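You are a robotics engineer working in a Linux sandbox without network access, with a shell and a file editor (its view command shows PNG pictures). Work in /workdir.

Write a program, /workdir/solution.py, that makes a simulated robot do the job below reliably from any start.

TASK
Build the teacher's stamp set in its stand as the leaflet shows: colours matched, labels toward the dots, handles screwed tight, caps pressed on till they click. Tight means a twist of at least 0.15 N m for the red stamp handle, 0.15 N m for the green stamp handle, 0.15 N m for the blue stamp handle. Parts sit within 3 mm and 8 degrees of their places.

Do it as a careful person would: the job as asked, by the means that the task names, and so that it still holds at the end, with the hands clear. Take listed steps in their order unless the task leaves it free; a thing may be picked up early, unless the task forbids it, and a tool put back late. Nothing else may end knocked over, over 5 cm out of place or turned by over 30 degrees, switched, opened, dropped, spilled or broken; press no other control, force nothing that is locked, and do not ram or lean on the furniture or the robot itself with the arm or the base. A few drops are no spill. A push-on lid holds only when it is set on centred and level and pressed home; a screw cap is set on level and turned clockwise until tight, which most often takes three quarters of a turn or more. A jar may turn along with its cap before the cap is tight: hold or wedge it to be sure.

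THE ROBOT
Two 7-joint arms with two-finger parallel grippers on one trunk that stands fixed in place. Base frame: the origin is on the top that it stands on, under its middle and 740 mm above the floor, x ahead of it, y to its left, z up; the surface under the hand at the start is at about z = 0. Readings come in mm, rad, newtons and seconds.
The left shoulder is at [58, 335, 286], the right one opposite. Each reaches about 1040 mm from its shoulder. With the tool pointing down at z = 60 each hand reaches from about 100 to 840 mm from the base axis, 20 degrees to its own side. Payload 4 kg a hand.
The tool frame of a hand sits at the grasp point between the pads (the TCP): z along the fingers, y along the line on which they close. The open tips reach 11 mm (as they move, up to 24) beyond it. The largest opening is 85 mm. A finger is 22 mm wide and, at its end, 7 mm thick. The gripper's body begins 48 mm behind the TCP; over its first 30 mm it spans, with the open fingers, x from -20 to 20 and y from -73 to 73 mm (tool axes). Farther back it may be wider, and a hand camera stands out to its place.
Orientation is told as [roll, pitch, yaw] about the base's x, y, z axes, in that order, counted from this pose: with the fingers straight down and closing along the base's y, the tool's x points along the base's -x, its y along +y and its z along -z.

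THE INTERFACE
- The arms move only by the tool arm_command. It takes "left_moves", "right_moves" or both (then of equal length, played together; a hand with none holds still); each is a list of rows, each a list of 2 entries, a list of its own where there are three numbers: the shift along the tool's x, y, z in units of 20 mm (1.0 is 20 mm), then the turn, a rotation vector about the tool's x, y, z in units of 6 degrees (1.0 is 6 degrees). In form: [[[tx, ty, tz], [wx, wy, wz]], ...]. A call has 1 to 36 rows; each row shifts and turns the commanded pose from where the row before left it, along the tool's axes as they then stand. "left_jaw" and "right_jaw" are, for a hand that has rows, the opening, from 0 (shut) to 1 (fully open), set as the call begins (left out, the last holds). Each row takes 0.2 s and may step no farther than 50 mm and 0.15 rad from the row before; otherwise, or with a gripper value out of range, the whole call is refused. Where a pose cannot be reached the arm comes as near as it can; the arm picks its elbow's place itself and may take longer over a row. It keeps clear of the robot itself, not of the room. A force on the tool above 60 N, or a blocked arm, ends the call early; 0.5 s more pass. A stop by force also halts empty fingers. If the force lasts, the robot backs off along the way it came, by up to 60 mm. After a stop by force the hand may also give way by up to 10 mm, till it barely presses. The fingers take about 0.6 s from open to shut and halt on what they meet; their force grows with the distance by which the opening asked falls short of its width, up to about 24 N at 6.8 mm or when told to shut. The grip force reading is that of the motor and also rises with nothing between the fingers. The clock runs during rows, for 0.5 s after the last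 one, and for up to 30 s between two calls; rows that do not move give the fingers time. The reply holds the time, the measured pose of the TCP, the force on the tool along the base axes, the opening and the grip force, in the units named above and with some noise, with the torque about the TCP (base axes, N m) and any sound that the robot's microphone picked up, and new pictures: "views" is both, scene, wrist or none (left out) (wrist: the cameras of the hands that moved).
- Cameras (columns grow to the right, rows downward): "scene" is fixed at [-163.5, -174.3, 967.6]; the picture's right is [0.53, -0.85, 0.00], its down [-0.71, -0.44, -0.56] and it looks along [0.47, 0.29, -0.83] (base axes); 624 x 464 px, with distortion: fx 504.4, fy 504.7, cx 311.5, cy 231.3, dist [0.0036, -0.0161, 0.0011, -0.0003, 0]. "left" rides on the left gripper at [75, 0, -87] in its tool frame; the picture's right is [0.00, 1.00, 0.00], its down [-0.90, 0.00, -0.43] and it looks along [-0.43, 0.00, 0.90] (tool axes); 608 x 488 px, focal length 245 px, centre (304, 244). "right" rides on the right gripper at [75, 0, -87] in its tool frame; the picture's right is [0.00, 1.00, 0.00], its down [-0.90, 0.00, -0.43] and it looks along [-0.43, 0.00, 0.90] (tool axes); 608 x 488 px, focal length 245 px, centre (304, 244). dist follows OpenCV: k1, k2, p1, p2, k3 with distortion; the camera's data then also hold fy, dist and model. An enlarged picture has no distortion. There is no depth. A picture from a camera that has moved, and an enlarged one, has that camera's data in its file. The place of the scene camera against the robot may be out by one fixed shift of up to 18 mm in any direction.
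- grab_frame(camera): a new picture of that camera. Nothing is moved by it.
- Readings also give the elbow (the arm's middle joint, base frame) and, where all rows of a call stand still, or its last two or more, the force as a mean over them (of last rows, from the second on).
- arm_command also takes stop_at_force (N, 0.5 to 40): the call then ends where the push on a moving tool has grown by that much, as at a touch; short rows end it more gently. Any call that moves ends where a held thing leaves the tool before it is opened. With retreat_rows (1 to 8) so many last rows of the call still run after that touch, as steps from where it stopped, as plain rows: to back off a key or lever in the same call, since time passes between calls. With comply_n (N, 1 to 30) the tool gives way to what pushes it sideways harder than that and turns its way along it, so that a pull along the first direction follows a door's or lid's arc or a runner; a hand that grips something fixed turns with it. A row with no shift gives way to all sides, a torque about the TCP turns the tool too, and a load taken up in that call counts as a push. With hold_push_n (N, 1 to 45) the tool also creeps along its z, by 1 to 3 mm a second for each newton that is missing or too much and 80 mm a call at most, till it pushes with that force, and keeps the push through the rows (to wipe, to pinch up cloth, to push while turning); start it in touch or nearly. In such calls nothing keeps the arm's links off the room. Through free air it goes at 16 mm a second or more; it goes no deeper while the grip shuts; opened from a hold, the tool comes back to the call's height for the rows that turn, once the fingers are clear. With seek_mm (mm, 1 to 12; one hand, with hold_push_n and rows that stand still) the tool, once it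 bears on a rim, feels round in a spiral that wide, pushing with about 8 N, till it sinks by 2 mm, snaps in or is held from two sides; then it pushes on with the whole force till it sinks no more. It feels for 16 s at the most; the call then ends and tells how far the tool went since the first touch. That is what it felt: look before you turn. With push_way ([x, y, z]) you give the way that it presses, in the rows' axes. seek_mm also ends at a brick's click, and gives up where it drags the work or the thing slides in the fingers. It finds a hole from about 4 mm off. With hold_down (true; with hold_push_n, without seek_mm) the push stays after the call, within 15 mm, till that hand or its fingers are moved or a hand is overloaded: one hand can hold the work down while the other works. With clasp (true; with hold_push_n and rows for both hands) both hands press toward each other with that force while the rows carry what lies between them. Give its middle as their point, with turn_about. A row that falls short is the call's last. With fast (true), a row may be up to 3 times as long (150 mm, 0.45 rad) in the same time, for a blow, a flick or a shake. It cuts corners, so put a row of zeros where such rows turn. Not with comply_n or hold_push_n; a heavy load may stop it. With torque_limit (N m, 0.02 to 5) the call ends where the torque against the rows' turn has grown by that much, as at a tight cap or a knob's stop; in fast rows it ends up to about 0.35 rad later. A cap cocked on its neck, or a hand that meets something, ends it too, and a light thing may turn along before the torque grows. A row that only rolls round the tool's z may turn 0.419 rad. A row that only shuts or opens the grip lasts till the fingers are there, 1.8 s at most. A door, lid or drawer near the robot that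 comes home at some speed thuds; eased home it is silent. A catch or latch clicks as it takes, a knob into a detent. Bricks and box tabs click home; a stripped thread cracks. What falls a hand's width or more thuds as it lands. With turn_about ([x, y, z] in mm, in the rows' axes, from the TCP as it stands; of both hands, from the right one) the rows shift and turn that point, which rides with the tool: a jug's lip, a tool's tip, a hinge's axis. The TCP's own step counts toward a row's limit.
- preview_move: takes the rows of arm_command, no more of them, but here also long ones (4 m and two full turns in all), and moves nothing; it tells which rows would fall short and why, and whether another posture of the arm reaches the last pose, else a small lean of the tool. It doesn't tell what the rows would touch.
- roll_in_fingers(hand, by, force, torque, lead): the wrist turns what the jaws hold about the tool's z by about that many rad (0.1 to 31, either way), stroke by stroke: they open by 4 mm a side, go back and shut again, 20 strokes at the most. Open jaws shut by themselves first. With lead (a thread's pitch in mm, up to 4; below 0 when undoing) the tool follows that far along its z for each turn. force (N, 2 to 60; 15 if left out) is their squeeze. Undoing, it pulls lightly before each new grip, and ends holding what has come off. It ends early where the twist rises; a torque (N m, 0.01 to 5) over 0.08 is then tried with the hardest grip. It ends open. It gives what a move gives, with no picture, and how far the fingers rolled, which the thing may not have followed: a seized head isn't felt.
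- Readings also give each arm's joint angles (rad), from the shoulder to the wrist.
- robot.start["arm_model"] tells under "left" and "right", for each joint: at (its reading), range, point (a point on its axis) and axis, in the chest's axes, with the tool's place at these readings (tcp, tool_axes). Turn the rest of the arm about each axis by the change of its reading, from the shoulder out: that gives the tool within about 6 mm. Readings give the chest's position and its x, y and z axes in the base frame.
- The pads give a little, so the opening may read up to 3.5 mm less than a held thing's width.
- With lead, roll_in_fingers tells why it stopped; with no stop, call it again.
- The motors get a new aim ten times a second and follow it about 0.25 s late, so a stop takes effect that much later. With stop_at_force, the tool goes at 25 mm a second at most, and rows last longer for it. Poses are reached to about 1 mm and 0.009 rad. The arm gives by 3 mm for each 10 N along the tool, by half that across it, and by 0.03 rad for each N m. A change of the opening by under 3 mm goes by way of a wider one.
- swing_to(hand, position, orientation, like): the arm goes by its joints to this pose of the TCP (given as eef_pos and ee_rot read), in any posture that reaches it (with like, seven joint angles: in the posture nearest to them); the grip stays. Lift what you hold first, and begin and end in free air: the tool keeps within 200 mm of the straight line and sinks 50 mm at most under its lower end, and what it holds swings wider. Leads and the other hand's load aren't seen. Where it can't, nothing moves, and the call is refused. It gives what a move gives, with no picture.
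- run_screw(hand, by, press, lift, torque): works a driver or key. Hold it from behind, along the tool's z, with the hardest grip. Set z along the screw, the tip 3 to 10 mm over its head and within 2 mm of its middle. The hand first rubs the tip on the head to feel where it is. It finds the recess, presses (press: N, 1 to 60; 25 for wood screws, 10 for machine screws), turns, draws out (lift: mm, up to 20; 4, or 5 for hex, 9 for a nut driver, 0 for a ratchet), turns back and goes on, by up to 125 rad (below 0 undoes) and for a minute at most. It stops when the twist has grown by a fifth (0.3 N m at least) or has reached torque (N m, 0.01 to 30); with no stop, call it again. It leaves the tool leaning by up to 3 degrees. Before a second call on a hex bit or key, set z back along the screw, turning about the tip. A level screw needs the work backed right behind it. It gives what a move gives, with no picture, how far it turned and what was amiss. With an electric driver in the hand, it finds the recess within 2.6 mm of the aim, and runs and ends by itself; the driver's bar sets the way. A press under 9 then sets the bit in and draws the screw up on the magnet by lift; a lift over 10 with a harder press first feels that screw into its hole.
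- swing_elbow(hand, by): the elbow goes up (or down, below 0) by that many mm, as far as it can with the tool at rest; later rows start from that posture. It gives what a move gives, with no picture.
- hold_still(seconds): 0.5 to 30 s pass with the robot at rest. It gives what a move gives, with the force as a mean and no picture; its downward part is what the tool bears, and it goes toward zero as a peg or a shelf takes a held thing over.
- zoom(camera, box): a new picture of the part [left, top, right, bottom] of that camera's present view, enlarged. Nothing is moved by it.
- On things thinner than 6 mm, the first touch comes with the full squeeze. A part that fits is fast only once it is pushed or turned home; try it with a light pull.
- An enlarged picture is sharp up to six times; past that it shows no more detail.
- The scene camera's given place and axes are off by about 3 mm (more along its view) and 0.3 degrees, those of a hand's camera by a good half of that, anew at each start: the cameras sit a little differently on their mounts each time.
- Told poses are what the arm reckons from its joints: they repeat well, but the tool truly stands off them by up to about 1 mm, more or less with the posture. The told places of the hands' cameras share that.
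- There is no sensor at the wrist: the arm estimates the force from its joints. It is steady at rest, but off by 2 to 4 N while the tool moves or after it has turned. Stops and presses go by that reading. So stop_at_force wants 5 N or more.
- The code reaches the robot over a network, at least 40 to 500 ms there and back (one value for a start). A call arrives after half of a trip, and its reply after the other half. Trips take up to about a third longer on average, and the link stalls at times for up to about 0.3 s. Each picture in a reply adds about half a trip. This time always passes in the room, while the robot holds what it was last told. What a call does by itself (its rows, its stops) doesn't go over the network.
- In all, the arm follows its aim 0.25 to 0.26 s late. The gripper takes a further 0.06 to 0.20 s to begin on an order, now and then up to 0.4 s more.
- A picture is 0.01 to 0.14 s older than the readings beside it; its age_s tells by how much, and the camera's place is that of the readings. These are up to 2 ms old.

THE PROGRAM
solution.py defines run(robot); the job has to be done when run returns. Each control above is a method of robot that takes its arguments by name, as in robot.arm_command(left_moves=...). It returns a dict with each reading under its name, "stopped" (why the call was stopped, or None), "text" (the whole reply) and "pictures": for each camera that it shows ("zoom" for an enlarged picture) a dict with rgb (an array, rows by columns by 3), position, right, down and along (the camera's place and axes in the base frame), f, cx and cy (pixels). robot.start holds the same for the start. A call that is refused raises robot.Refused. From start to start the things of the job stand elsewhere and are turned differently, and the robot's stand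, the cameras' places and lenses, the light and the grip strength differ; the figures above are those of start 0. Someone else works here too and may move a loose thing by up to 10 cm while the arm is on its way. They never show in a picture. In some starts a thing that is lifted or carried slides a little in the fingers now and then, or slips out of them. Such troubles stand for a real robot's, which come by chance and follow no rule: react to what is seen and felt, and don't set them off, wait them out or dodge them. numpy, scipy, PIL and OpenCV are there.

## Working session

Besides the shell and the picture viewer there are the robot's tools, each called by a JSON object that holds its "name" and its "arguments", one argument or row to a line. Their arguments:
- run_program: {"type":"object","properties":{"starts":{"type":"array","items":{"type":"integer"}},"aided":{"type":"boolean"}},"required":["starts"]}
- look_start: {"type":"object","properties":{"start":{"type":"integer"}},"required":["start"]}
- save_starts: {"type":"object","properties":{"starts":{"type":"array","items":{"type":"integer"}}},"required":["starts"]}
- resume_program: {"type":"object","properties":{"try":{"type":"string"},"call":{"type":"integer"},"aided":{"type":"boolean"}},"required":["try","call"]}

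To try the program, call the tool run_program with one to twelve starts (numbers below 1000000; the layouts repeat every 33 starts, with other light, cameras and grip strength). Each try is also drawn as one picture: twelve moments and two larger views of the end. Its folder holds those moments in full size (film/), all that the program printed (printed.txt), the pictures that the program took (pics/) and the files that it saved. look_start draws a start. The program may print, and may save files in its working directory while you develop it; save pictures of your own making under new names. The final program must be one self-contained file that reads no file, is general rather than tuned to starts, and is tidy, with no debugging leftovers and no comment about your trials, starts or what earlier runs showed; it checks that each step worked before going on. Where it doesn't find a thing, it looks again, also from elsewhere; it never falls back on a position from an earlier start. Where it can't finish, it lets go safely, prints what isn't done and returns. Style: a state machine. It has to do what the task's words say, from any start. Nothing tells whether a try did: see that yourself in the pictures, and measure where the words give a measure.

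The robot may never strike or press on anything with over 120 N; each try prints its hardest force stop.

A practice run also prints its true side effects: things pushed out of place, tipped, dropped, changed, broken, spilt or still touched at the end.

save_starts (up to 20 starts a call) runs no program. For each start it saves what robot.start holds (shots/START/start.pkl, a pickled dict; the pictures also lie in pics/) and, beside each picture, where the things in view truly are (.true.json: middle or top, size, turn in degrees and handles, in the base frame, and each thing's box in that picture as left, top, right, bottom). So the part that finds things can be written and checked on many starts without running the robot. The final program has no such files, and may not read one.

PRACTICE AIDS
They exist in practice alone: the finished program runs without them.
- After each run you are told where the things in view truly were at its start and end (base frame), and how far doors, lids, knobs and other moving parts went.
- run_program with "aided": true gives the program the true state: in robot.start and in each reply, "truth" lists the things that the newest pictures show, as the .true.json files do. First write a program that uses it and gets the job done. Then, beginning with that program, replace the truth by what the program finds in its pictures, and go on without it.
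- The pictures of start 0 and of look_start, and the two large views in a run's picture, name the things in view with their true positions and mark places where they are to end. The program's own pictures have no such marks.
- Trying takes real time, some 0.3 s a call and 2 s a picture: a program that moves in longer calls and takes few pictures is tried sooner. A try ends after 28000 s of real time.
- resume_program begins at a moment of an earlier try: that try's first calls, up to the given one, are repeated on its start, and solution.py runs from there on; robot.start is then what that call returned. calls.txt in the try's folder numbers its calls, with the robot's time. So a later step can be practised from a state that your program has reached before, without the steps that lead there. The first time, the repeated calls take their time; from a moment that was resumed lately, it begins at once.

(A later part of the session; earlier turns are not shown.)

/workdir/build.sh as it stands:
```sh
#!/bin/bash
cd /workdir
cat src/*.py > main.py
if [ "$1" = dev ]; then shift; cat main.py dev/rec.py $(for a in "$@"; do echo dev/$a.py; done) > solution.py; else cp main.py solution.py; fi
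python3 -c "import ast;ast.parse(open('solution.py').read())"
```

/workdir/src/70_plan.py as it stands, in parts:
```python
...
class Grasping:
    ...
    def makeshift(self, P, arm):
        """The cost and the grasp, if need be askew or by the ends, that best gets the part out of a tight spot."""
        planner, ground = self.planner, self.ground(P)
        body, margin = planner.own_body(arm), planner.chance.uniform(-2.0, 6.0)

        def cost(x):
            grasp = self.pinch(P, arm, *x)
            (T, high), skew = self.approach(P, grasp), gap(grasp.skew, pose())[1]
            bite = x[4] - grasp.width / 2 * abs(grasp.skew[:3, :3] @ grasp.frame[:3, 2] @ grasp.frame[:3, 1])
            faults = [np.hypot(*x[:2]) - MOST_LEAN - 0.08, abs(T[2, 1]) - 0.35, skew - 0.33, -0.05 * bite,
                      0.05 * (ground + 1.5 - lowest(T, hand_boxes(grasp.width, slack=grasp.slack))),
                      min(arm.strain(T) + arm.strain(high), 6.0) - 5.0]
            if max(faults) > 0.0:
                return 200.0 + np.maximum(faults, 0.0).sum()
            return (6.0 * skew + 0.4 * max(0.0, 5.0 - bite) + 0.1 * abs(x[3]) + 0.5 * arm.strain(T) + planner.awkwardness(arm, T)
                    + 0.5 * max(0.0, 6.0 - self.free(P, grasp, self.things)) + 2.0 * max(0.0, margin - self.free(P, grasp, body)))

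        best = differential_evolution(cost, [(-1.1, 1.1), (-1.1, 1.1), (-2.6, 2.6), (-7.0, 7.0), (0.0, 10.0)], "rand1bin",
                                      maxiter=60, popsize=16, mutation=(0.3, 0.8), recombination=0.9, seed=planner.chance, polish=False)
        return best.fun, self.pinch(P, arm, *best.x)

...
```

```bash
cd /workdir; cat src/10_base.py src/15_hand.py src/20_arm.py; cat v/t8.py; cat dev/log.py dev/rec.py
```

```text
"""Builds the teacher's stamp set in its stand: dies, mounts, handles, caps, ink pad.

Lengths are in mm and angles in rad. A pose is a 4 x 4 matrix in the base frame, unless its name says otherwise.
"""
import contextlib
import heapq
import itertools
from collections import Counter
from dataclasses import dataclass, field
from functools import cached_property

import cv2
import numpy as np
from scipy import ndimage
from scipy.optimize import differential_evolution
from scipy.spatial import cKDTree
from scipy.spatial.transform import Rotation

UP = np.array([0.0, 0.0, 1.0])
TOOL_DOWN = np.diag([-1.0, 1.0, -1.0])


# ---------------------------------------------------------------------------------------------------- geometry

def turn(vector):
    """Rotation matrix of a rotation vector."""
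    return Rotation.from_rotvec(vector).as_matrix()


def turn_vector(matrix):
    return Rotation.from_matrix(matrix).as_rotvec()


def yawed(angle):
    return turn([0.0, 0.0, angle])


def pose(position=(0.0, 0.0, 0.0), rotation=None):
    out = np.eye(4)
    out[:3, 3] = position
    if rotation is not None:
        out[:3, :3] = rotation
    return out


def inverse(T):
    return pose(-T[:3, :3].T @ T[:3, 3], T[:3, :3].T)


def apply(T, points):
    return np.asarray(points, float) @ T[:3, :3].T + T[:3, 3]


def shifted(T, by):
    return pose(T[:3, 3] + by, T[:3, :3])


def backed(T, by):
    return T @ pose([0.0, 0.0, -by])


def unit(vector):
    return vector / max(np.linalg.norm(vector), 1e-9)


def wrapped(angle):
    return (angle + np.pi) % (2 * np.pi) - np.pi


def swing(start, end):
    """The shortest rotation vector that takes one direction to another."""
    axis = np.cross(start, end)
    if np.linalg.norm(axis) < 1e-6:
        axis = np.cross(start, [0.6, 0.8, 0.1])
    return unit(axis) * np.arccos(np.clip(np.dot(start, end), -1.0, 1.0))


def tilt_of(T):
    return np.arccos(np.clip(T[2, 2], -1.0, 1.0))


def yaw_of(T):
    """The turn about the vertical that is left when the tilt is taken out."""
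    level = turn(swing(T[:3, 2], UP)) @ T[:3, :3]
    return np.arctan2(level[1, 0], level[0, 0])


def gap(A, B):
    """Distance and angle between two poses."""
    return np.linalg.norm(A[:3, 3] - B[:3, 3]), np.linalg.norm(turn_vector(A[:3, :3].T @ B[:3, :3]))


def between(A, B, share):
    spin = turn_vector(A[:3, :3].T @ B[:3, :3])
    return pose(A[:3, 3] + share * (B[:3, 3] - A[:3, 3]), A[:3, :3] @ turn(share * spin))


def lattice(low, high, pitch):
    return np.array(list(itertools.product(*[np.linspace(a, b, 1 + int(np.ceil((b - a) / pitch)))
                                             for a, b in zip(low, high)])))


# ------------------------------------------------------------------------------------------ the shape of a hand

FULL_OPENING = 85.0


def tip_reach(opening):
    """How far the finger tips stand beyond the TCP."""
    return np.sqrt(57.5 ** 2 - (opening / 2 - 5.5) ** 2) - 33.0


def corners(low, high):
    return np.array(list(itertools.product(*zip(low, high))), float)


def finger_boxes(opening):
    """Pads, their supports and knuckles, and the palm, as opposite corners in the tool frame."""
    inner, tip = opening / 2, tip_reach(opening)
    left = [((-11, inner, tip - 38), (11, inner + 7.5, tip)),
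            ((-8, inner, tip - 44), (8, inner + 14, tip - 6)),
            ((-16, inner, tip - 60), (16, inner + 32, tip - 40)),
            ((-19, 10, -95), (19, max(inner, 25.0) + 22, tip - 56))]
    right = [((low[0], -high[1], low[2]), (high[0], -low[1], high[2])) for low, high in left]
    return left + right + [((-20, -42, -95), (20, 42, -46))]


BODY_BOXES = [((-15, -70, -97), (15, 70, -76)), ((-36, -36, -150), (36, 36, -95)), ((30, -14, -120), (100, 14, -81)),
              ((-56, -16, -123), (-30, 16, -87)), ((30, -48, -172), (73, 48, -133))]
LINK_RADIUS = 47.0

# -------------------------------------------------------------------------------------------------------- arms

STILL_ROW = [[0.0, 0.0, 0.0], [0.0, 0.0, 0.0]]
MAX_ROWS = 36


def row_between(A, B):
    step = inverse(A) @ B
    return [(step[:3, 3] / 20.0).tolist(), (np.degrees(turn_vector(step[:3, :3])) / 6.0).tolist()]


def subdivided(start, path, step=45.0, angle=0.14):
    """The poses of a path, with more put in so that no step is too long for a row."""
    out = []
    for goal in path:
        distance, spin = gap(start, goal)
        count = int(max(1, np.ceil(distance / step), np.ceil(spin / angle)))
        out += [between(start, goal, (k + 1) / count) for k in range(count)]
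        start = goal
    return out


class Chain:
    """The joints of an arm. The robot turns them as little as it can, so the elbow's way can be foreseen."""

    def __init__(self, model, chest):
        self.readings = np.array(model["at"])
        self.points, self.axes = apply(chest, model["point"]), model["axis"] @ chest[:3, :3].T
        self.tool = chest @ pose(model["tcp"], np.array(model["tool_axes"]).T)

    def at(self, joints):
        """The tool's pose, and a point and the axis of each joint."""
        T, points, axes = np.eye(4), [], []
        for point, axis, rotation in zip(self.points, self.axes, turn(self.axes * (joints - self.readings)[:, None])):
            points.append(apply(T, point))
            axes.append(T[:3, :3] @ axis)
            T = T @ pose(point - rotation @ point, rotation)
        return T @ self.tool, np.array(points), np.array(axes)

    def elbows(self, joints, path):
        for goal in path:
            for _ in range(3):
                T, points, axes = self.at(joints)
                slopes = np.vstack([np.cross(axes, T[:3, 3] - points).T / 1000.0, axes.T])
                miss = np.append((goal[:3, 3] - T[:3, 3]) / 1000.0, turn_vector(goal[:3, :3] @ T[:3, :3].T))
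                joints = joints + np.linalg.lstsq(slopes, miss, rcond=0.01)[0]
            yield points[3]


class Arm:
    """One arm with its gripper and camera: readings, moves in absolute poses, and a rough model of its reach."""

    def __init__(self, robot, side):
        self.robot, self.side = robot, side
        start = robot.start
        self.chain = Chain(start["arm_model"][side], pose(start["chest position"], np.array(start["chest axes"]).T))
        points, axes, tool = self.chain.points, self.chain.axes, self.chain.tool
        self.shoulder = np.array([points[0][0], points[0][1], points[1][2]])
        self.upper_length = np.linalg.norm(points[3] - points[1])
        self.fore_length = np.linalg.norm(points[5] - points[3])
        self.hand_length = np.linalg.norm(tool[:3, 3] - points[5])
        self.turn_sign, self.roll_sign = np.sign(axes[0, 2]), -np.sign(axes[6] @ tool[:3, 2])
        self.inward = -np.sign(self.shoulder[1])
        self.heard = []
        self.read(start)
        self.aim = self.pose
        self.camera = Camera(start["pictures"][side], self.pose)

    def read(self, reply):
        side = self.side
        self.pose = pose(reply[side + "_eef_pos"],
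                         Rotation.from_euler("xyz", reply[side + "_ee_rot"]).as_matrix() @ TOOL_DOWN)
        self.opening = reply[side + "_opening"]
        self.joints, self.elbow = np.array(reply[side + "_joint angles"]), np.array(reply[side + "_elbow"])
        self.stopped = reply["stopped"] or ""
        self.heard += [line for line in reply["text"].splitlines() if line.startswith("heard")]

    @property
    def wound(self):
        """How far the upper arm or the forearm is twisted from its usual posture."""
        return max(abs(self.joints[2]), abs(self.joints[4]) - 0.6)

    def heard_click(self):
        return any("snap" in sound or "click" in sound for sound in self.heard)

    def move(self, path=(), opening=None, still=0, step=45.0, **options):
        """Follows poses by straight lines. True if the tool got there and the call was not stopped."""
        poses = subdivided(self.aim, path, step) + [None] * still
        while poses:
            batch, poses = poses[:MAX_ROWS], poses[MAX_ROWS:]
            rows = []
            for goal in batch:
                rows.append(STILL_ROW if goal is None else row_between(self.aim, goal))
                self.aim = self.aim if goal is None else goal
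            arguments = dict(options, **{self.side + "_moves": rows})
            if opening is not None:
                arguments[self.side + "_jaw"] = float(np.clip(opening / FULL_OPENING, 0.0, 1.0))
            self.read(self.robot.arm_command(**arguments))
            distance, spin = gap(self.aim, self.pose)
            if self.stopped or distance > 1.8 or spin > 0.015:
                self.aim = self.pose
            if self.stopped or distance > 6.0 or spin > 0.04:
                return False
        return True

    def set_fingers(self, opening):
        if abs(self.opening - opening) > 1.0:
            self.move(opening=opening, still=4)

    def roll(self, by, **options):
        """Turns what the fingers hold, stroke by stroke. Gives the angle that they rolled."""
        reply = self.robot.roll_in_fingers(hand=self.side, by=by, **options)
        self.read(reply)
        self.aim = self.pose
        return reply["fingers rolled"]

    def raise_elbow(self):
        rise = self.elbow_of(self.pose)[2] - self.elbow[2]
        if rise > 3.0:
            self.read(self.robot.swing_elbow(hand=self.side, by=float(rise + 5.0)))
            self.aim = self.pose

    def unwind(self):
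        """Swings the joints back to their usual posture; the tool ends where it was."""
        like = [self.turn_sign * self.heading(self.pose), 0.3, 0.0, 1.5, 0.0, 1.4, self.roll_sign * self.split(self.pose)[1]]
        angles = Rotation.from_matrix(self.pose[:3, :3] @ TOOL_DOWN).as_euler("xyz")
        with contextlib.suppress(self.robot.Refused):
            self.read(self.robot.swing_to(hand=self.side, position=self.pose[:3, 3].tolist(), orientation=angles.tolist(),
                                          like=[float(angle) for angle in like]))
        self.aim = self.pose

    def in_reach(self, path):
        """Asks the robot whether it can follow the poses from where it stands."""
        poses = [self.aim] + path[::-1][::1 + len(path) // MAX_ROWS][::-1]
        rows = [row_between(A, B) for A, B in zip(poses, poses[1:])]
        try:
            return "fall short" not in self.robot.preview_move(**{self.side + "_moves": rows})["text"]
        except self.robot.Refused:
            return False

    def wrist_of(self, T):
        return T[:3, 3] - self.hand_length * T[:3, 2]

    def heading(self, T):
        wrist = self.wrist_of(T) - self.shoulder
        return np.arctan2(wrist[1], wrist[0])

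    def split(self, T):
        """A tool orientation as lean and twist; at twist 0 the camera stands away from the shoulder."""
        lean = swing(-UP, T[:3, 2])
        level = turn(-lean) @ T[:3, :3]
        return lean, wrapped(np.arctan2(level[1, 0], level[0, 0]) - self.heading(T))

    def joined(self, position, lean, twist):
        T = pose(position, turn(lean) @ TOOL_DOWN)
        return pose(position, turn(lean) @ yawed(self.heading(T) + np.pi + twist) @ TOOL_DOWN)

    def elbow_of(self, T):
        line = self.wrist_of(T) - self.shoulder
        span = np.linalg.norm(line)
        along = (span ** 2 + self.upper_length ** 2 - self.fore_length ** 2) / (2 * span)
        line = line / span
        return (self.shoulder + along * line
                + np.sqrt(max(self.upper_length ** 2 - along ** 2, 0.0)) * unit(UP - line[2] * line))

    def strain(self, T):
        """0 for an easy pose, growing toward the joints' ends; infinite beyond them."""
        wrist = self.wrist_of(T)
        span = np.linalg.norm(wrist - self.shoulder)
        longest = self.upper_length + self.fore_length
        bend = np.arccos(np.clip(np.dot(unit(wrist - self.elbow_of(T)), T[:3, 2]), -1.0, 1.0))
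        twist = abs(self.split(T)[1])
        if not 0.345 * longest < span < 0.985 * longest or bend > 1.95 or twist > 2.65:
            return np.inf
        return (max(0.0, 0.43 - span / longest) * 12 + max(0.0, span / longest - 0.92) * 15
                + max(0.0, bend - 1.6, 0.5 - bend) * 2 + max(0.0, twist - 1.8))

    def station(self, bearing, radius, height, twist):
        """A pose with the fingers down, at a bearing from the shoulder that counts from ahead toward the other arm."""
        way = np.array([np.cos(bearing), self.inward * np.sin(bearing)])
        return self.joined([*(self.shoulder[:2] + radius * way), height], np.zeros(3), self.inward * twist)

    def present_twist(self):
        """The twist, on the side of the last joint's dead zone where the arm really is."""
        twist = self.split(self.aim)[1]
        if abs(twist) > 2.4 and twist * self.roll_sign * self.joints[6] < -4.0:
            twist -= 2 * np.pi * np.sign(twist)
        return twist

    def sweep(self, start, goal, bow):
        """Poses on a bowed way to a goal that keep the wrist off the shoulder and out of the last joint's dead zone."""
        lean_a, twist_a = self.split(start)[0], self.present_twist()
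        lean_b, twist_b = self.split(goal)
        a, b = start[:3, 3], goal[:3, 3]
        spin = abs(twist_b - twist_a + wrapped(self.heading(goal) - self.heading(start)))
        count = int(np.ceil(max((np.linalg.norm(b - a) + 2 * np.linalg.norm(bow)) / 40.0,
                                np.hypot(spin, np.linalg.norm(lean_b - lean_a)) / 0.13, 1.0)))
        nearest = min([300.0] + [np.linalg.norm((self.wrist_of(T) - self.shoulder)[:2]) for T in (start, goal)])
        poses = []
        for step in np.linspace(0.0, 1.0, count + 1)[1:-1]:
            share = (1 - np.cos(np.pi * step)) / 2 if np.any(bow) else step
            position = a + share * (b - a) + np.sin(np.pi * step) * bow
            lean = lean_a + share * (lean_b - lean_a)
            out = (position + self.hand_length * turn(lean) @ UP - self.shoulder) * [1.0, 1.0, 0.0]
            position = position + unit(out) * max(0.0, nearest - np.linalg.norm(out))
            poses.append(self.joined(position, lean, twist_a + share * (twist_b - twist_a)))
        return poses + [goal]

    def look(self, at=None, reach=0.0):
        """A picture: the whole one, or one enlarged to show so many mm around a point."""
        if at is None:
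            return View(self.robot.grab_frame(camera=self.side)["pictures"][self.side], self.camera, self.opening)
        camera = self.camera
        local = apply(inverse(self.pose @ camera.mount), at)
        half = camera.size / 2 * np.clip(2 * camera.f * reach / local[2] / camera.size[1], 1 / 5.9, 0.99)
        middle = np.clip(camera.size / 2 + camera.f * local[:2] / local[2], half, camera.size - half)
        box = [int(round(value)) for value in (*(middle - half), *(middle + half))]
        return View(self.robot.zoom(camera=self.side, box=box)["pictures"]["zoom"], camera, self.opening)
import sys; sys.path.insert(0,'/workdir')
import snap,time,itertools,numpy as np
from main import *
job=snap.load(sys.argv[1]); P=job.lying
LF=pose([395,280,0],yawed(np.radians(-7))) if '107' in sys.argv[1] else pose([440,290,0])
s=lattice((-210,0,0),(-100,0,265),4.0); s[:,1]=-96.5+0.577*s[:,2]
leaf=balls(apply(LF,s),0.0)
g=Grasping(job.planner,job.part,job.clutter)
print('regular',[(round(c,1),x.arm.side,round(np.degrees(x.pitch))) for c,x in itertools.islice(g.grasps(P,job.arm,0.0),4)])
for k in range(3):
  for arm in job.arms:
    t=time.time(); c,gr=g.makeshift(P,arm); T,high=g.approach(P,gr)
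    b=np.array(finger_boxes(gr.width+gr.slack)+BODY_BOXES,float); b[:,0,2]-=45
    arm.in_reach=lambda p:True; arm.opening=gr.width+gr.slack
    r=job.planner.route(arm,high)
    print(arm.side,round(c,1),'t',np.round(T[:3,2],2),'c',np.round(T[:3,1],2),'w',round(gr.width),round(gr.slack),'skew',round(np.degrees(gap(gr.skew,pose())[1])),'things',round(g.free(P,gr,g.things)),'body',round(g.free(P,gr,job.planner.own_body(arm))),'true',round(room(arm,T,b,leaf),1),'route',r and (len(r),round(min(room(arm,Q,hand_boxes(arm.opening),leaf) for Q in r)+4)),round(time.time()-t))


import traceback
TIME_CAP = 2300


def _f(T):
    return f"({T[0,3]:.1f},{T[1,3]:.1f},{T[2,3]:.1f} y{np.degrees(yaw_of(T)):.1f} t{np.degrees(tilt_of(T)):.1f})"


def _instrument(job, rec):
    g = globals(); out = open('log.txt', 'w', buffering=1); depth = [0]
    def now():
        for n, kw, r in rec.calls[::-1]:
            if 'clock' in r: return r['clock']
    job._now = now
    def L(*a): print(f"[{len(rec.calls)-1} {now():.0f}s]", *a, file=out)
    def true(part):
        name = 'stamp stand' if part is None else 'small ink pad' if part.kind is PAD else f"{part.colour} picture cap" if part.kind is CAP else f"{part.colour} stamp {part.kind.name}"
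        for n, kw, r in rec.calls[::-1][:3]:
            for t in r.get('truth') or []:
                if t['name'] == name: return t
    def mid(part, T): return apply(T, [0, 0, 15 if part is None else part.kind.points[:, 2].max() / 2])
    def tr(part, T):
        t = true(part)
        return '' if t is None else f"ERR {np.round(mid(part, T) - t['centre'], 1)} true y{t.get('yaw')} t{t.get('tilt')}"
    def wrap(owner, name, show, quiet=False):
        f = owner[name] if isinstance(owner, dict) else getattr(owner, name)
        def w(*a, **k):
            depth[0] += quiet
            try: r = f(*a, **k)
            finally: depth[0] -= quiet
            s = None if depth[0] else show(r, *a, **k)
            if s: L('  ', name, s)
            return r
        owner.__setitem__(name, w) if isinstance(owner, dict) else setattr(owner, name, w)
    def moved(v, part, A, B): return f"moved {np.round(v.tool[:3,:3].T @ (mid(part, B) - mid(part, A)), 1)} {np.degrees(gap(A, B)[1]):.1f}d"
    def marks(part, T, outlines): return '' if part.kind not in MARKS else 'marks ' + ' '.join(f"{np.mean([mark_shown(o.view, part, P) for o in outlines]):.2f}" for P in (T, part.overturned(T)))
    wrap(g, 'identify', lambda r, p, o, sign, up: f"{r[0]} {'DARK ' * (sign == 'dark')}{_f(r[1])} q {r[2]:.2f} {tr(r[0], r[1])} {marks(r[0], r[1], o)}", True)
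    wrap(g, 'settled', lambda r, v, part, *a: f"{_f(r)} {tr(part, r)}", True)
    wrap(g, 'retrace', lambda r, v, part, T: f"{_f(r[0])} {moved(v, part, T, r[0])} q {r[1]:.2f} {tr(part, r[0])}", True)
    wrap(g, 'trace_held', lambda r, v, part, T: f"{_f(r[0])} {moved(v, part, T, r[0])} q {r[1]:.2f} {tr(part, r[0])}", True)
    wrap(g, 'trace', lambda r, v, part, T, *a, **k: f"{part} {_f(r[0])} {moved(v[0], part, T, r[0])} q {r[1]:.2f} {tr(part, r[0])}")
    wrap(g, 'fit_stand', lambda r, *a, **k: f"{_f(r[0])} q {r[1]:.2f} {tr(None, r[0])}" + (f" n {len(a[0])} fix {np.round(k['camera'].fix[:3,3],2)} {np.round(np.degrees(turn_vector(k['camera'].fix[:3,:3])),2)}" if k.get('camera') else ''))
    wrap(g, 'label_side', lambda r, *a: f"{r}")
    wrap(World, 'add_station', lambda r, w, views: f"at {np.round(views[0].pose[:3,3])}")
    wrap(World, 'best_hint', lambda r, w, part: r and f"{np.round(r.point)} {np.round(r.areas)} {r.kind and r.kind.name} v{r.visits}")
    wrap(Arm, 'in_reach', lambda r, arm, path: '' if r else f"{arm.side} NO goal {np.round(path[-1][:3,3])} {rec.calls[-1][2]['text'][:260] if rec.calls[-1][0]=='preview_move' else 'refused'}")
    wrap(Planner, 'route', lambda r, p, arm, goal, *a: '' if r else f"{arm.side} NONE to {np.round(goal[:3,3])} lean {np.round(arm.split(goal)[0],2)} twist {arm.split(goal)[1]:.2f}")
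    def mv(r, arm, path=(), **k):
        rep = rec.calls[-1][2]
        if r and not any(x in k for x in ('stop_at_force', 'hold_push_n')) and k.get('opening') != 0.0 and 'heard' not in rep['text']: return ''
        foot = ''
        if job.grip is not None:
            foot = f"foot {np.round(job.held()[:3,3],1)} "
            if job.goal is not None and np.linalg.norm((job.held() - job.goal)[:2, 3]) < 20:
                d = job.held()[:3, 3] - job.goal[:3, 3]; foot = f"togoal {np.round(arm.pose[:3,:3].T @ (d * [1,1,0]), 1)[:2]} h {job.held()[2,3] - job.world.stand[2,3]:.1f} "
        tag = ' '.join(f"{a[:4]}={b}" for a, b in k.items() if a not in ('step', 'still') and b is not None)
        return (f"{arm.side[0]} {'' if r else 'X '}{tag} at {np.round(arm.pose[:3,3],1)} " + (f"off {np.round(arm.pose[:3,3]-path[-1][:3,3],1)} " if len(path) else '') +
                f"w {arm.opening} F {rep[arm.side+'_contact_force']} " + foot + f"{(arm.stopped or '').split('hand): ')[-1][:50]} {[l for l in rep['text'].splitlines() if 'heard' in l] or ''}")
    wrap(Arm, 'move', mv)
    wrap(Arm, 'roll', lambda r, arm, *a, **k: f"{r} {arm.stopped} strokes {rec.calls[-1][2].get('strokes')} at {np.round(arm.pose[:3,3],1)}")
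    def js(arm): return f"j {np.round(arm.joints,2)} elbow {np.round(arm.elbow)} want {np.round(arm.elbow_of(arm.pose))} {arm.stopped}"
    wrap(Arm, 'raise_elbow', lambda r, arm: f"{arm.side[0]} {rec.calls[-1][0]} {rec.calls[-1][1].get('by', 0):.0f} {js(arm)}")
    wrap(Arm, 'unwind', lambda r, arm: f"{arm.side[0]} {rec.calls[-1][0]} {js(arm)}")
    wrap(Planner, 'spots', lambda r, *a: f"{len(r)} " + ' '.join(_f(P) for P in r[:2]))
    gg = Grasping.grasps
    def grasps(s, P, active, whim, coarse=False):
        for c, g_ in gg(s, P, active, whim, coarse):
            if not coarse: L('   grasp', f"{c:.1f} {g_.arm.side} az {np.degrees(g_.azimuth):.0f} pitch {np.degrees(g_.pitch):.0f} w {g_.width:.0f} slack {g_.slack}")
            yield c, g_
    Grasping.grasps = grasps
    return L


def run(robot):
    rec = Rec(robot); job = Job(rec); L = _instrument(job, rec)
    state = job.survey
    try:
        while state:
            L(state.__name__.upper(), job.part or '', job.arm.side if job.arm else '', f"cpu {time.process_time():.0f} real {time.time()-rec.t0:.0f}")
            state = HOOK(job, state) or state
            state = state()
            if job._now() > TIME_CAP and state and job.grip is None: state = job.finish; globals()['TIME_CAP'] = 1e9
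        L('END', f"real {time.time()-rec.t0:.0f}")
    except Exception:
        L(traceback.format_exc()); print('CRASH', traceback.format_exc()[-300:])
    rec.dump()


def HOOK(job, state):
    return None


import pickle, sys, time


class Rec:
    """dev: records every call and reply"""
    def __init__(s, robot):
        s.r = robot; s.start = robot.start; s.Refused = robot.Refused; s.calls = []; s.t0 = time.time()
        s.calls.append(('start', {}, s.slim(robot.start)))
    def slim(s, rep):
        d = dict(rep); d['pictures'] = {k: {a: b for a, b in v.items() if a != 'rgb'} for k, v in rep.get('pictures', {}).items()}
        return d
    def __getattr__(s, name):
        f = getattr(s.r, name)
        def g(**kw):
            t = time.time(); rep = f(**kw)
            d = s.slim(rep); d['real'] = time.time() - t
            s.calls.append((name, kw, d)); return rep
        return g
    def dump(s):
        pickle.dump(s.calls, open('calls.pkl', 'wb'))
```

```bash
cd /workdir; sed -i 's/(0.0, 10.0)\], "rand1bin",/(0.0, 10.0)], strategy="rand1bin",/' src/70_plan.py; ./build.sh; (python3 v/t8.py v/snap_015_start107_405.pkl > v/o107.txt 2>&1 &); python3 v/t8.py v/snap_015_start110_384.pkl; sleep 5; cat v/o107.txt
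```

```text
regular []
right 6.6 t [-0.09  0.15 -0.98] c [-0.81 -0.59 -0.02] w 29 7 skew 1 things -6 body 5 true 1.1 route (19, 4) 23
left 4.4 t [-0.01  0.83 -0.55] c [-1.   -0.01 -0.  ] w 29 7 skew 0 things 2 body 2 true 8.0 route (25, 26) 24
right 2.4 t [ 0.06  0.86 -0.51] c [ 1.   -0.07  0.  ] w 28 7 skew 0 things 7 body -1 true 15.7 route (4, 27) 21
left 4.3 t [-0.02  0.85 -0.53] c [-1.   -0.03 -0.  ] w 29 7 skew 0 things 1 body 1 true 7.2 route (25, 26) 17
right 6.2 t [-0.1   0.15 -0.98] c [-0.8  -0.6  -0.01] w 29 7 skew 1 things -5 body 4 true -0.2 route None 16
left 6.1 t [-0.06  0.84 -0.54] c [-1.   -0.07 -0.  ] w 29 7 skew 0 things -2 body 4 true 3.8 route (25, 22) 18
regular []
right 11.6 t [-0.06  0.64 -0.77] c [0.95 0.26 0.15] w 29 7 skew 0 things -17 body 30 true -14.2 route (27, 11) 30
left 200.1 t [ 0.11  0.67 -0.74] c [-0.99  0.11 -0.04] w 29 18 skew 21 things -14 body 28 true -6.1 route (7, 21) 0
right 11.5 t [-0.06  0.66 -0.74] c [0.95 0.26 0.15] w 29 7 skew 0 things -17 body 30 true -15.0 route (27, 12) 27
left 11.5 t [-0.07  0.67 -0.74] c [-0.95 -0.27 -0.16] w 29 7 skew 0 things -17 body 30 true -15.3 route (10, 12) 28
right 11.5 t [-0.05  0.63 -0.77] c [0.95 0.26 0.15] w 29 7 skew 0 things -17 body 30 true -14.4 route (27, 11) 34
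left 11.6 t [-0.06  0.66 -0.75] c [-0.95 -0.28 -0.17] w 29 7 skew 1 things -17 body 30 true -14.1 route (10, 12) 13
```

```bash
cd /workdir; cat src/60_world.py; cat src/55_parts.py
```

```text
# ---------------------------------------------------------------------------------------- what is on the table

HIGHEST = 290.0
TALL = 65.0
MAP_CELL = 8.0
MAP = np.stack(np.broadcast_arrays(np.arange(-200.0, 1150.0, MAP_CELL)[:, None], np.arange(-900.0, 950.0, MAP_CELL), 0.0),
               axis=-1)


def balls(points, radius):
    """Obstacles are rows of x, y, z and a radius."""
    return np.column_stack([points, np.full(len(points), radius)])


def rod(start, end, radius):
    count = 2 + int(np.linalg.norm(np.subtract(end, start)) / (0.5 * radius))
    return balls(np.linspace(start, end, count), radius)


def thinned(points, cell, least):
    """The mean of the points in each cube that holds at least so many."""
    _, index, counts = np.unique(np.floor(points / cell), axis=0, return_inverse=True, return_counts=True)
    sums = np.column_stack([np.bincount(index.ravel(), points[:, axis], len(counts)) for axis in range(3)])
    return (sums / counts[:, None])[counts >= least]


MAST = np.vstack([rod((0, 0, 0), (0, 0, 50), 50.0), rod((0, 0, 100), (-130, 0, 600), 30.0),
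                  balls(lattice((-110, -18, 100), (58, 18, 100), 12.0), 12.0)])


class Leaflet:
    """The steep sheet among the tall points, filled up to a whole tent."""

    def __init__(self, points):
        self.frame, self.balls = None, np.zeros((0, 4))
        if len(points) < 200:
            return
        chance, on = np.random.default_rng(0), np.zeros(len(points), bool)
        for a, b, c in chance.choice(points, (400, 3)):
            normal = unit(np.cross(b - a, c - a))
            near = np.abs((points - a) @ normal) < 4.0
            if 0.15 < abs(normal[2]) < 0.7 and near.sum() > on.sum():
                on = near
        if on.sum() < 150:
            return
        middle = points[on].mean(axis=0)
        normal = np.linalg.svd(points[on] - middle, full_matrices=False)[2][2]
        normal *= np.sign(normal[2])
        back = -unit(normal * [1, 1, 0])
        self.slope = normal[2] / np.hypot(*normal[:2])
        self.frame = pose(middle - middle[2] * (UP + self.slope * back), np.column_stack([np.cross(back, UP), back, UP]))
        along = np.sort(apply(inverse(self.frame), points[on])[:, 0])
        along = max(np.split(along, 1 + np.flatnonzero(np.diff(along) > 30.0)), key=len)
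        self.ends = along[2] - 5.0, along[-3] + 5.0
        sheet = lattice((self.ends[0], 0, 0), (self.ends[1], 0, 270), 12.0)
        sheet[:, 1] = self.slope * sheet[:, 2]
        rear = lattice((self.ends[0], 270 * self.slope, 0), (self.ends[1], 200, 270), 25.0)
        self.balls = balls(apply(self.frame, np.vstack([sheet, rear])), 3.0)

    def covers(self, point):
        if self.frame is None:
            return False
        along, back, height = apply(inverse(self.frame), point)
        return self.ends[0] < along < self.ends[1] and (self.slope - 0.25) * height - 4.0 < back < 200.0


@dataclass(eq=False)
class Hint:
    """A low patch of colour that may be a part."""
    colour: str
    point: np.ndarray
    areas: list = field(default_factory=list)
    kind: Kind = None
    visits: int = 0


@dataclass(eq=False)
class Sighting:
    """A part that close pictures show, with the share of its edges that they bear out."""
    part: Part
    pose: np.ndarray
    share: float
    hint: Hint


class World:
    """The table, the obstacles, the stand with what is in it, and hints to the loose parts."""

    def __init__(self):
        self.stand = None
        self.placed = []
        self.edges = np.zeros((0, 3))
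        self.leaflet = Leaflet(self.edges)
        self.seen = np.zeros(MAP.shape[:2], bool)
        self.table = np.zeros(MAP.shape[:2], bool)
        self.inland = np.zeros(MAP.shape[:2])
        self.hints = []
        self.signs = {colour: [colour] for colour in POCKETS}  # the masks that show the parts of each colour

    def add_station(self, views):
        """Takes in three whole pictures from one station."""
        for view in views:
            self.seen |= ~view.lookup(view.fingers, view.project(MAP), True)
            self.table |= view.lookup(view.masks["table"] & ~view.fingers, view.project(MAP), False)
        self.measure_table()
        pixels, points = edge_points(views, HIGHEST)
        self.edges = np.vstack([self.edges, thinned(points[points[:, 2] > 4.0], 6.0, 3)])
        self.leaflet = Leaflet(self.edges[self.edges[:, 2] > 40.0])
        self.add_hints(views[0], pixels, points[:, 2])

    def measure_table(self):
        """Works out how far each spot lies inside the table's rim."""
        pieces = patches(ndimage.binary_opening(self.table, iterations=2), 1, 2)
        top = np.zeros(self.table.shape, np.uint8)
        if pieces:
            cv2.fillConvexPoly(top, cv2.convexHull(np.argwhere(max(pieces, key=np.sum))[:, ::-1].astype(np.int32)), 1)
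        self.inland = MAP_CELL * (ndimage.distance_transform_edt(top) - ndimage.distance_transform_edt(1 - top))

    def inside_rim(self, point):
        cell = np.clip(np.round((point[:2] - MAP[0, 0, :2]) / MAP_CELL).astype(int), 0, np.array(MAP.shape[:2]) - 1)
        return self.inland[tuple(cell)]

    def is_table(self, point, radius):
        """Whether most of a disc was seen to be table."""
        disc = np.linalg.norm(MAP[..., :2] - point[:2], axis=-1) < radius
        return self.table[disc].sum() > max(0.6 * self.seen[disc].sum(), 0.2 * disc.sum())

    def add_hints(self, view, pixels=np.zeros((0, 2), int), heights=np.zeros(0)):
        """Notes the coloured patches of a picture; the heights of some pixels may be known."""
        hidden = view.fingers | view.drawn([solid for colour in POCKETS for solid in self.built(colour)], 4)
        if not len(heights) and self.leaflet.frame is not None:
            hidden |= view.drawn([self.leaflet.balls[:, :3]])
        for colour, signs in self.signs.items():
            for patch in (patch for sign in signs for patch in patches(view.masks["faint " + sign] & ~hidden, 6, 4)):
                known = heights[cv2.dilate(patch.astype(np.uint8), np.ones((5, 5)))[pixels[:, 1], pixels[:, 0]] > 0]
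                height = np.median(known) if len(known) > 5 else 12.0
                pixel = np.argwhere(patch).mean(axis=0)[::-1]
                point, ray = view.on_level(pixel, height), view.rays(pixel)
                area = patch.sum() * (np.linalg.norm(point - view.pose[:3, 3]) / view.f) ** 2 / np.linalg.norm(ray) ** 3
                if -12.0 < height < 115.0 and 20.0 < area < 6000.0:
                    self.hint_at(colour, point).areas.append(area)

    def hint_at(self, colour, point):
        for hint in self.hints:
            if hint.colour == colour and np.linalg.norm((hint.point - point)[:2]) < 22.0:
                return hint
        self.hints.append(Hint(colour, point))
        return self.hints[-1]

    def may_be_loose(self, colour, point):
        """False for a patch that is a drawing on the leaflet, a dot, a part in its place, or off the table."""
        spots = [(*DOTS[colour], STAND_TOP)] if colour in DOTS else []
        spots += [(*POCKETS[colour][0], part.kind.seat + part.kind.middle[2]) for part in self.placed if part.colour == colour]
        local = apply(inverse(self.stand), point)
        return (all(np.linalg.norm(local - spot) > 12.0 for spot in spots)
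                and not self.leaflet.covers(point) and self.inside_rim(point) > -30.0)

    def sightings(self, views, colour, sign, up):
        """Yields the loose parts of a colour that one mask of some close pictures shows, and notes them at their hints."""
        for point, outlines in matched_patches(views, sign, self.built(colour)):
            whole, on_stand = np.mean([outline.free for outline in outlines]) > 0.6, self.on_stand(point, 0.0)
            if self.may_be_loose(colour, point) and (whole or not on_stand):
                hint = self.hint_at(colour, point)
                if whole:
                    part, T, share = identify(point, outlines, sign, up)
                    afloat = apply(T, part.kind.points)[:, 2].min() > 30.0 and not on_stand
                    if share > (0.75 if afloat else 0.58):
                        hint.kind, hint.point = part.kind, apply(T, part.kind.middle)
                        yield Sighting(part, T, share, hint)

    def best_sighting(self, views, part, up):
        for sign in self.signs[part.colour]:
            found = [sighting for sighting in self.sightings(views, part.colour, sign, up) if sighting.part == part]
            if found:
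                return max(found, key=lambda sighting: sighting.share)
        return None

    def best_hint(self, part):
        """The hint at which a part is likeliest to be, or None."""
        def doubt(hint):
            if hint.kind:
                return 1.2 * hint.visits + (-1.0 if hint.kind is part.kind else 4.0)
            size = abs(np.log(max(hint.areas) / part.kind.area)) if hint.areas else 0.8
            return 1.2 * hint.visits + size + 0.8 / max(len(hint.areas), 1)

        hints = [hint for hint in self.hints if hint.colour == part.colour and doubt(hint) < 3.9
                 and (hint.kind or self.may_be_loose(hint.colour, hint.point))]
        return min(hints, key=doubt, default=None)

    def take(self, part, point):
        """Forgets a part that was lifted from a point."""
        self.hints.remove(self.hint_at(part.colour, point))
        self.edges = self.edges[np.linalg.norm(self.edges - point, axis=1) > np.linalg.norm(np.ptp(part.kind.points, axis=0)) / 2]

    def expect(self, part, point):
        """Notes where a part was let go. The ink pad may now lie on its label and show only its dark box."""
        self.hints.append(Hint(part.colour, point, kind=part.kind))
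        if part.kind is PAD:
            self.signs[part.colour] = [part.colour, "dark"]

    def on_stand(self, points, margin):
        return (np.abs(apply(inverse(self.stand), points)[..., :2]) < STAND_HALF + margin).all(axis=-1)

    def placed_solids(self, stand):
        return [apply(part.place(stand), solid) for part in self.placed for solid in part.kind.solids]

    def built(self, colour):
        """The solids of one colour that belong to the stand: its dot, and the parts in their places."""
        if self.stand is None:
            return []
        dots = [apply(self.stand, rings((STAND_TOP, DOT_RADIUS)) + (*DOTS[colour], 0.0))] if colour in DOTS else []
        return dots + [apply(part.place(self.stand), solid)
                       for part in self.placed if part.colour == colour for solid in part.kind.solids]

    def obstacles(self):
        """Everything tall, and the stand with the parts in it."""
        found = [self.leaflet.balls]
        tall = self.edges[self.edges[:, 2] > TALL]
        if self.stand is not None:
            tall = tall[~self.on_stand(tall, 5.0) | (tall[:, 2] > 130.0)]
            found.append(balls(apply(self.stand, lattice((*-STAND_HALF, STAND_TOP), (*STAND_HALF, STAND_TOP), 8.0)), 0.0))
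            for part in self.placed:
                for solid in part.kind.solids:
                    skin = solid if len(solid) > 8 else lattice(solid.min(axis=0), solid.max(axis=0), 9.0)
                    found.append(balls(apply(part.place(self.stand), skin), 0.5))
        return np.vstack(found + [balls(tall, 3.0)])


# --------------------------------------------------------------------------------------------- finding the parts

def rings(*profile):
    """Points of a round solid, from pairs of height and radius."""
    angles = np.linspace(0, 2 * np.pi, 32, endpoint=False)
    return np.array([(radius * np.cos(a), radius * np.sin(a), z) for z, radius in profile for a in angles])


def block(half_x, half_y, bottom, top, bevel=0.0):
    insets = bevel * (1.0 - np.eye(3)) if bevel else np.zeros((1, 3))
    return np.vstack([corners((-half_x, -half_y, bottom) + inset, (half_x, half_y, top) - inset) for inset in insets])


@dataclass(eq=False)
class Kind:
    """A kind of part. Its frame lies in the middle of its foot, with z up and x along its longer side."""
    name: str
    solids: list    # convex pieces
    painted: list   # those that show its colour
    round: bool
    area: float     # of its colour, seen from above
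    waist: float    # height at which it is gripped
    bite: float     # how far the finger tips reach below the waist
    seat: float     # height of its foot when it is in its place
    rest: float     # the same before it is screwed or pressed home
    entry: float    # the same where it first meets what it goes into or onto
    turns: int      # in how many turns it fits its place

    @cached_property
    def points(self):
        return np.vstack(self.solids)

    @cached_property
    def middle(self):
        return np.vstack(self.painted).mean(axis=0)

    @cached_property
    def girth(self):
        """The height of the middle of its widest stretch."""
        radii = np.linalg.norm(self.points[:, :2], axis=1)
        return self.points[radii > radii.max() - 0.1, 2].mean()

    def width(self, azimuth):
        return np.ptp(self.points @ yawed(azimuth)[:, 1])

    def held_at(self, azimuth, pitch, shy=0.0, aside=0.0):
        """The tool's pose in the part's frame, for fingers that come from some side; they may stop short or aside."""
        waist = self.waist if abs(pitch) < 1.6 else 2.0 * self.girth - self.waist
        frame = pose(waist * UP, yawed(azimuth) @ turn([0.0, pitch, 0.0]) @ TOOL_DOWN)
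        return frame @ pose([aside, 0.0, self.bite - shy - tip_reach(self.width(azimuth))])


HANDLE_SOLIDS = [rings((0, 10.9), (14, 7.9)), rings((14, 7.9), (22, 7.9)),
                 rings((22, 7.9), (30, 14.3), (44, 14.3), (46, 13.2)), rings((46, 8), (50.8, 8), (52, 7.2))]
RUBBER, STUD = block(21.3, 14.3, 0, 3), rings((17, 3), (41, 3))
DIE = Kind("die", [block(22, 15, 0, 17), STUD], [block(21.8, 14.8, 3, 17, 0.5)], False, 1400, 13, 3, 22, 22, 30, 2)
MOUNT = Kind("mount", [block(26, 19, 0, 19)], [block(25.9, 18.9, 0, 19, 0.5)], False, 2100, 12, 6, 34, 34, 63, 1)
HANDLE = Kind("handle", HANDLE_SOLIDS, HANDLE_SOLIDS, True, 900, 37, 9, 53, 56, 63, 16)
CAP = Kind("cap", [rings((0, 13), (12, 13))], [rings((0, 12.8), (11.4, 12.8), (12, 12.2))], True, 280, 7, 4, 99, 100, 105, 16)
PAD = Kind("ink pad", [block(24, 24, 0, 22)], [rings((22, 16.9))], False, 900, 15, 4, 22, 22, 30, 4)
PAD_BOX = block(23.7, 23.7, 0, 22, 1.1)
DISCS = {CAP: rings((12.35, 10.6)), PAD: PAD.painted[0]}
# What tells a part's top from its foot: a mark, the way along z that it faces, and the least contrast of its edges.
MARKS = {DIE: (STUD, 1, 0.04), MOUNT: (block(22.5, 15.5, 0, 0), -1, 0.04),
         CAP: (DISCS[CAP], 1, 0.27), PAD: (DISCS[PAD], 1, 0.04)}
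WAYS = np.array([(np.cos(a), np.sin(a)) for a in np.linspace(0, 2 * np.pi, 32, endpoint=False)])


@dataclass(frozen=True)
class Part:
    colour: str
    kind: Kind

    def __str__(self):
        return self.kind.name if self.kind is PAD else f"{self.colour} {self.kind.name}"

    @property
    def painted(self):
        """The rubber of a die is red too."""
        return [RUBBER] + DIE.painted if self.kind is DIE and self.colour == "red" else self.kind.painted

    def faces(self, eye, sunk):
        """The outlines to trace from a point in the part's frame: solids, a colour, and the side that it is on."""
        solids, colour = ([PAD_BOX], "dark") if self.kind is PAD else (self.painted, self.colour)
        faces = [([np.maximum(solid, [-np.inf, -np.inf, sunk]) for solid in solids if solid[:, 2].max() > sunk], colour, 1)]
        if self.kind in DISCS and unit(eye - DISCS[self.kind].mean(axis=0))[2] > 0.3:
            faces.append(([DISCS[self.kind]], self.colour, 1 if self.kind is PAD else -1))
        return faces

    def overturned(self, T):
        """The other pose in which the part shows the same outline."""
        heights = (PAD_BOX if self.kind is PAD else np.vstack(self.painted))[:, 2]
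        return T @ pose((heights.min() + heights.max()) * UP, turn([np.pi, 0.0, 0.0]))

    def place(self, stand):
        return stand @ pose([*POCKETS[self.colour][0], self.kind.seat])


class Outline:
    """How far a patch of a picture reaches in each way; ways in which it is cut off don't count."""

    def __init__(self, view, patch, cut):
        self.view = view
        contours = cv2.findContours(patch.astype(np.uint8), cv2.RETR_EXTERNAL, cv2.CHAIN_APPROX_SIMPLE)[0]
        border = np.vstack(contours)[:, 0] if contours else np.zeros((1, 2))
        tips = border[(border @ WAYS.T).argmax(axis=0)]
        self.reach = (tips * WAYS).sum(axis=1) + 0.4
        self.free = ~view.lookup(cut, tips + 2.0 * WAYS, True) & bool(contours)
        self.middle = (border.min(axis=0) + border.max(axis=0)) / 2
        self.back = inverse(view.pose)

    def misses(self, points):
        """By how many mm the patch reaches beyond the points."""
        local = apply(self.back, points)
        beyond = self.reach - (self.view.pixels(local) @ WAYS.T).max(axis=0)
        return beyond[self.free] * local[:, 2].mean() / self.view.f


def patches(mask, least, join):
    """The connected patches of a mask that have at least so many pixels; gaps up to a width are bridged."""
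    joined = ndimage.binary_fill_holes(cv2.dilate(mask.astype(np.uint8), np.ones((int(join) + 1,) * 2)))
    count, labels = cv2.connectedComponents(joined.astype(np.uint8))
    labels *= mask
    sizes = np.bincount(labels.ravel(), minlength=count)
    return [labels == label for label in range(1, count) if sizes[label] >= least]


def meeting_point(outlines):
    """The point nearest to the rays through the outlines' middles, and how far the farthest ray passes from it."""
    eyes = [outline.view.pose[:3, 3] for outline in outlines]
    rays = [unit(outline.view.rays(outline.middle)) for outline in outlines]
    across = [np.eye(3) - np.outer(ray, ray) for ray in rays]
    point = np.linalg.lstsq(sum(across), sum(A @ eye for A, eye in zip(across, eyes)), rcond=None)[0]
    return point, max(np.linalg.norm(A @ (point - eye)) for A, eye in zip(across, eyes))


def matched_patches(views, colour, known):
    """Patches of one colour that show the same low thing in all pictures, each as its point and its outlines.

    Some known solids are left out.
    """
    found = []
    for view in views:
        per_mm = view.f / view.pose[2, 3]
        cut = view.fingers | view.drawn(known, 2 * per_mm)
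        found.append([Outline(view, patch, cut) for patch in patches(view.masks[colour] & ~cut, 25 * per_mm ** 2, 3 * per_mm)])
    matches = []
    for first in found[0] if all(found) else []:
        def doubt(other):
            point, miss = meeting_point([first, other])
            return miss + 0.15 * max(0.0, abs(point[2] - 25.0) - 25.0)
        outlines = [first] + [min(others, key=doubt) for others in found[1:]]
        point, miss = meeting_point(outlines)
        if miss < 8.0 and -20.0 < point[2] < 125.0:
            matches.append((point, outlines))
    return matches


def fit_outlines(pairs, T, middle, spread, scale):
    """Moves a pose till points match outlines. Gives the pose and the misfit."""
    def residuals(x):
        now = nudged(T, x, middle)
        return np.concatenate([outline.misses(apply(now, points)) for outline, points in pairs])

    x = solve(residuals, spread, scale)
    misses = residuals(x)
    return nudged(T, x, middle), np.mean(np.minimum(misses ** 2, 9.0)) ** 0.5 if len(misses) >= 12 else np.inf


def silhouette(view, T, solids):
    """Spots along the outline that convex solids make together in a picture, and the way out at each."""
    flats = [view.project(apply(T, solid)).astype(np.float32) for solid in solids]
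    hulls = [cv2.convexHull(flat, returnPoints=False).ravel() for flat in flats]
    spots, outs = [], []
    for solid, flat, hull in zip(solids, flats, hulls):
        loop = np.append(hull, hull[0])
        walked = np.append(0.0, np.linalg.norm(np.diff(solid[loop], axis=0), axis=1).cumsum())
        side, share = np.divmod(np.interp(np.arange(0.5, walked[-1], 1.2), walked, np.arange(len(loop))), 1.0)
        start, end = loop[side.astype(int)], loop[side.astype(int) + 1]
        points, out = solid[start] + share[:, None] * (solid[end] - solid[start]), normals(flat[end] - flat[start])
        outside = [all(other is flat or cv2.pointPolygonTest(other[rim], tuple(pixel), False) < 0
                       for other, rim in zip(flats, hulls)) for pixel in view.project(apply(T, points)) + 0.5 * out]
        spots.append(points[outside])
        outs.append(out[outside])
    return np.vstack(spots), np.vstack(outs)


def cross_part(view, T, width, hidden, solids, colour, side):
    """Seeks the outline of some solids, with a colour on the inner side (1) or on the outer side (-1)."""
    spots, outs = silhouette(view, T, solids)
    crossings = Crossings(view, T, spots, side * outs, width, hidden)
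    change, painted = crossings.contrast(), view.lookup(view.masks[colour], crossings.lines, False)
    return crossings.settle(change, change * (0.1 + np.roll(painted, 3, axis=1)) * (1.3 - np.roll(painted, -3, axis=1)), 0.02)


def trace(views, part, T, spread, widths, held=False, sunk=0.0):
    """Fits a part closely to its edges, free by a spread in the base's axes or, if it is held, in the tool's."""
    def seek(now, width):
        return [cross_part(view, now, width, view.fingers & (part.kind is HANDLE or not held), *face) for view in views
                for face in part.faces(apply(inverse(now), view.pose[:3, 3]), sunk)]

    return fit_edges(seek, T, part.kind.middle, spread, widths, views[0].tool[:3, :3] if held else np.eye(3))


def mark_shown(view, part, T):
    """How well a picture bears out a part's mark at a pose: from -1 to 1, and 0 where the mark would be hidden."""
    mark, side, least = MARKS[part.kind]
    facing = side * unit(apply(inverse(T), view.pose[:3, 3]) - mark[0, 2] * UP)[2]
    if mark is not STUD and facing < 0.35:
        return 0.0
    hidden = view.fingers | view.drawn([apply(T, part.kind.solids[0])] if facing < 0.0 else [], 2)
    crossings = Crossings(view, T, *silhouette(view, T, [mark]), 0.5, hidden)
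    return np.mean(crossings.free * np.sign(crossings.contrast().max(axis=1) - least))


def righted(views, part, T, up):
    """A pose or the overturned one: the one that the part's mark bears out, else the one nearer to an expected way up."""
    def merit(P):
        return np.mean([mark_shown(view, part, P) for view in views]) + 0.08 * P[:3, 2] @ up

    return max((T, part.overturned(T)), key=merit) if part.kind in MARKS else T


def resting_turns(kind):
    """Orientations from which a fit reaches every way in which a part can lie, or the overturned way."""
    def fan(pitch, roll, count, span):
        return [yawed(span * k / count) @ turn([roll, pitch, 0.0]) for k in range(count)]

    if kind is PAD:
        return fan(0, 0, 3, np.pi / 2) + fan(np.pi / 2, 0, 4, 2 * np.pi)
    if kind is HANDLE:
        return fan(0, 0, 1, 0) + fan(1.4, 0, 6, 2 * np.pi) + fan(np.pi, 0, 1, 0)
    if kind is CAP:
        return fan(0, 0, 1, 0) + fan(0.6, 0, 4, 2 * np.pi) + fan(np.pi / 2, 0, 3, np.pi)
    leaning = fan(0.9, 0, 6, 2 * np.pi) if kind is DIE else []
    return fan(0, 0, 4, np.pi) + fan(np.pi / 2, 0, 2, np.pi) + fan(0, np.pi / 2, 3, np.pi) + leaning


def dark_body(view, label):
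    """The outline of the ink pad's black box around the middle of its label."""
    near = view.drawn([label + rings((-22, 38), (0, 38))])
    return Outline(view, view.masks["dark"] & near, ~near | view.fingers)


def identify(point, outlines, sign, up):
    """The part and pose that explain the outlines of a mask best, and the share of its edges that the pictures show."""
    rough = []
    for part in [Part(sign, kind) for kind in (DIE, MOUNT, HANDLE, CAP)] if sign in DOTS else [Part("purple", PAD)]:
        kind, shape = part.kind, PAD_BOX if sign == "dark" else np.vstack(part.painted)
        pairs, middle = [(outline, shape) for outline in outlines], shape.mean(axis=0)
        if sign == "purple":
            pairs += [(dark_body(outline.view, point), kind.points) for outline in outlines]
        fits = []
        for rotation in resting_turns(kind):
            T, _ = fit_outlines(pairs, pose(point, rotation) @ pose(-middle), middle, [8] * 3 + [0.2] * 3, 2.0)
            T, misfit = fit_outlines(pairs, T, middle, [5] * 3 + [0.2] * 3, 0.4)
            fits.append((misfit + 0.1 * max(0.0, -3.0 - apply(T, shape)[:, 2].min()), part, T))
        rough += sorted(fits, key=lambda fit: fit[0])[:2]
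    views, results = [outline.view for outline in outlines], []
    for misfit, part, start in sorted(rough, key=lambda fit: fit[0])[:5]:
        T, share = trace(views, part, start, [4.0] * 3 + [0.2] * 3, (4.0, 2.5, 1.5, 1.0))
        if (other := righted(views, part, T, up)) is not T:
            T, share = trace(views, part, other, [4.0] * 3 + [0.2] * 3, (2.5, 1.5, 1.0))
        results.append((share - 0.1 * misfit, part, T, share))
        if share > 0.8:
            break
    return max(results, key=lambda result: result[0])[1:]


def settled(views, part, T, share):
    """A fitted pose, made level if the pictures bear that out."""
    if tilt_of(T) > 0.2:
        return T
    level = nudged(T, np.append(np.zeros(3), swing(T[:3, 2], UP)), part.kind.middle)
    level, level_share = trace(views, part, level, [3.0, 3.0, 3.0, 1e-5, 1e-5, 0.1], (2.5, 1.5, 1.0))
    return level if level_share > share - 0.18 else T


def retrace(view, part, T):
    """Fits a part again where it was seen to lie."""
    rock = 0.05 if tilt_of(T) > 0.01 else 1e-5
    return trace([view], part, T, [3.0, 3.0, 1.0, rock, rock, 0.05], (6.0, 3.0, 1.5, 0.8))


def trace_held(view, part, T):
    """Fits a part between the fingers, where it can slide, swing and cock. Gives the pose and the share of its edges met."""
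    flat, cocked = [4.0, 1.0, 4.0, 0.003, 0.06, 0.003], [4.0, 3.0, 4.0, 0.06, 0.06, 0.02]
    results = [trace([view], part, T, flat, (3.0, 1.5, 0.8, 0.6), held=True)]

    def merit(result):
        return result[1] - 0.4 * gap(result[0], T)[1]

    starts = [(0.86, flat, [x, 0.0, z, 0.0, pitch, 0.0])
              for pitch, z, x in itertools.product((0.0, -0.3, 0.3), (0.0, 7.0), (0.0, -7.0, 7.0))]
    for enough, spread, step in starts + [(0.6, cocked, [0.0, 0.0, 0.0, roll, 0.0, 0.0]) for roll in (-0.15, 0.15)]:
        if max(map(merit, results)) < enough:
            start = nudged(T, np.array(step), part.kind.waist * UP, view.tool[:3, :3])
            results.append(trace([view], part, start, spread, (6.0, 3.0, 1.5, 0.8, 0.6), held=True))
    return max(results, key=merit)


def label_side(view, part, T):
    """Which long side of a mount bears the printed label: -1 or 1 along its y, or 0 if the picture doesn't tell."""
    eye = apply(inverse(T), view.pose[:3, 3])
    side = np.sign(eye[1])
    pixels = view.project(apply(T, lattice((-18.0, 19.0 * side, 5.5), (18.0, 19.0 * side, 13.5), 0.5)))
    if unit(eye - [0.0, 19.0 * side, 9.5])[1] * side < 0.2 or view.lookup(view.fingers, pixels, True).any():
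        return 0
    painted = view.lookup(view.masks["faint " + part.colour], pixels, False).mean()
    dark, light = np.percentile(view.lookup(view.colours.mean(axis=2), pixels, 0.0), [4, 80])
    if painted < 0.5 and dark < 0.7 * light:
        return side
    return -side if painted > 0.85 and dark > 0.7 * light else 0
```

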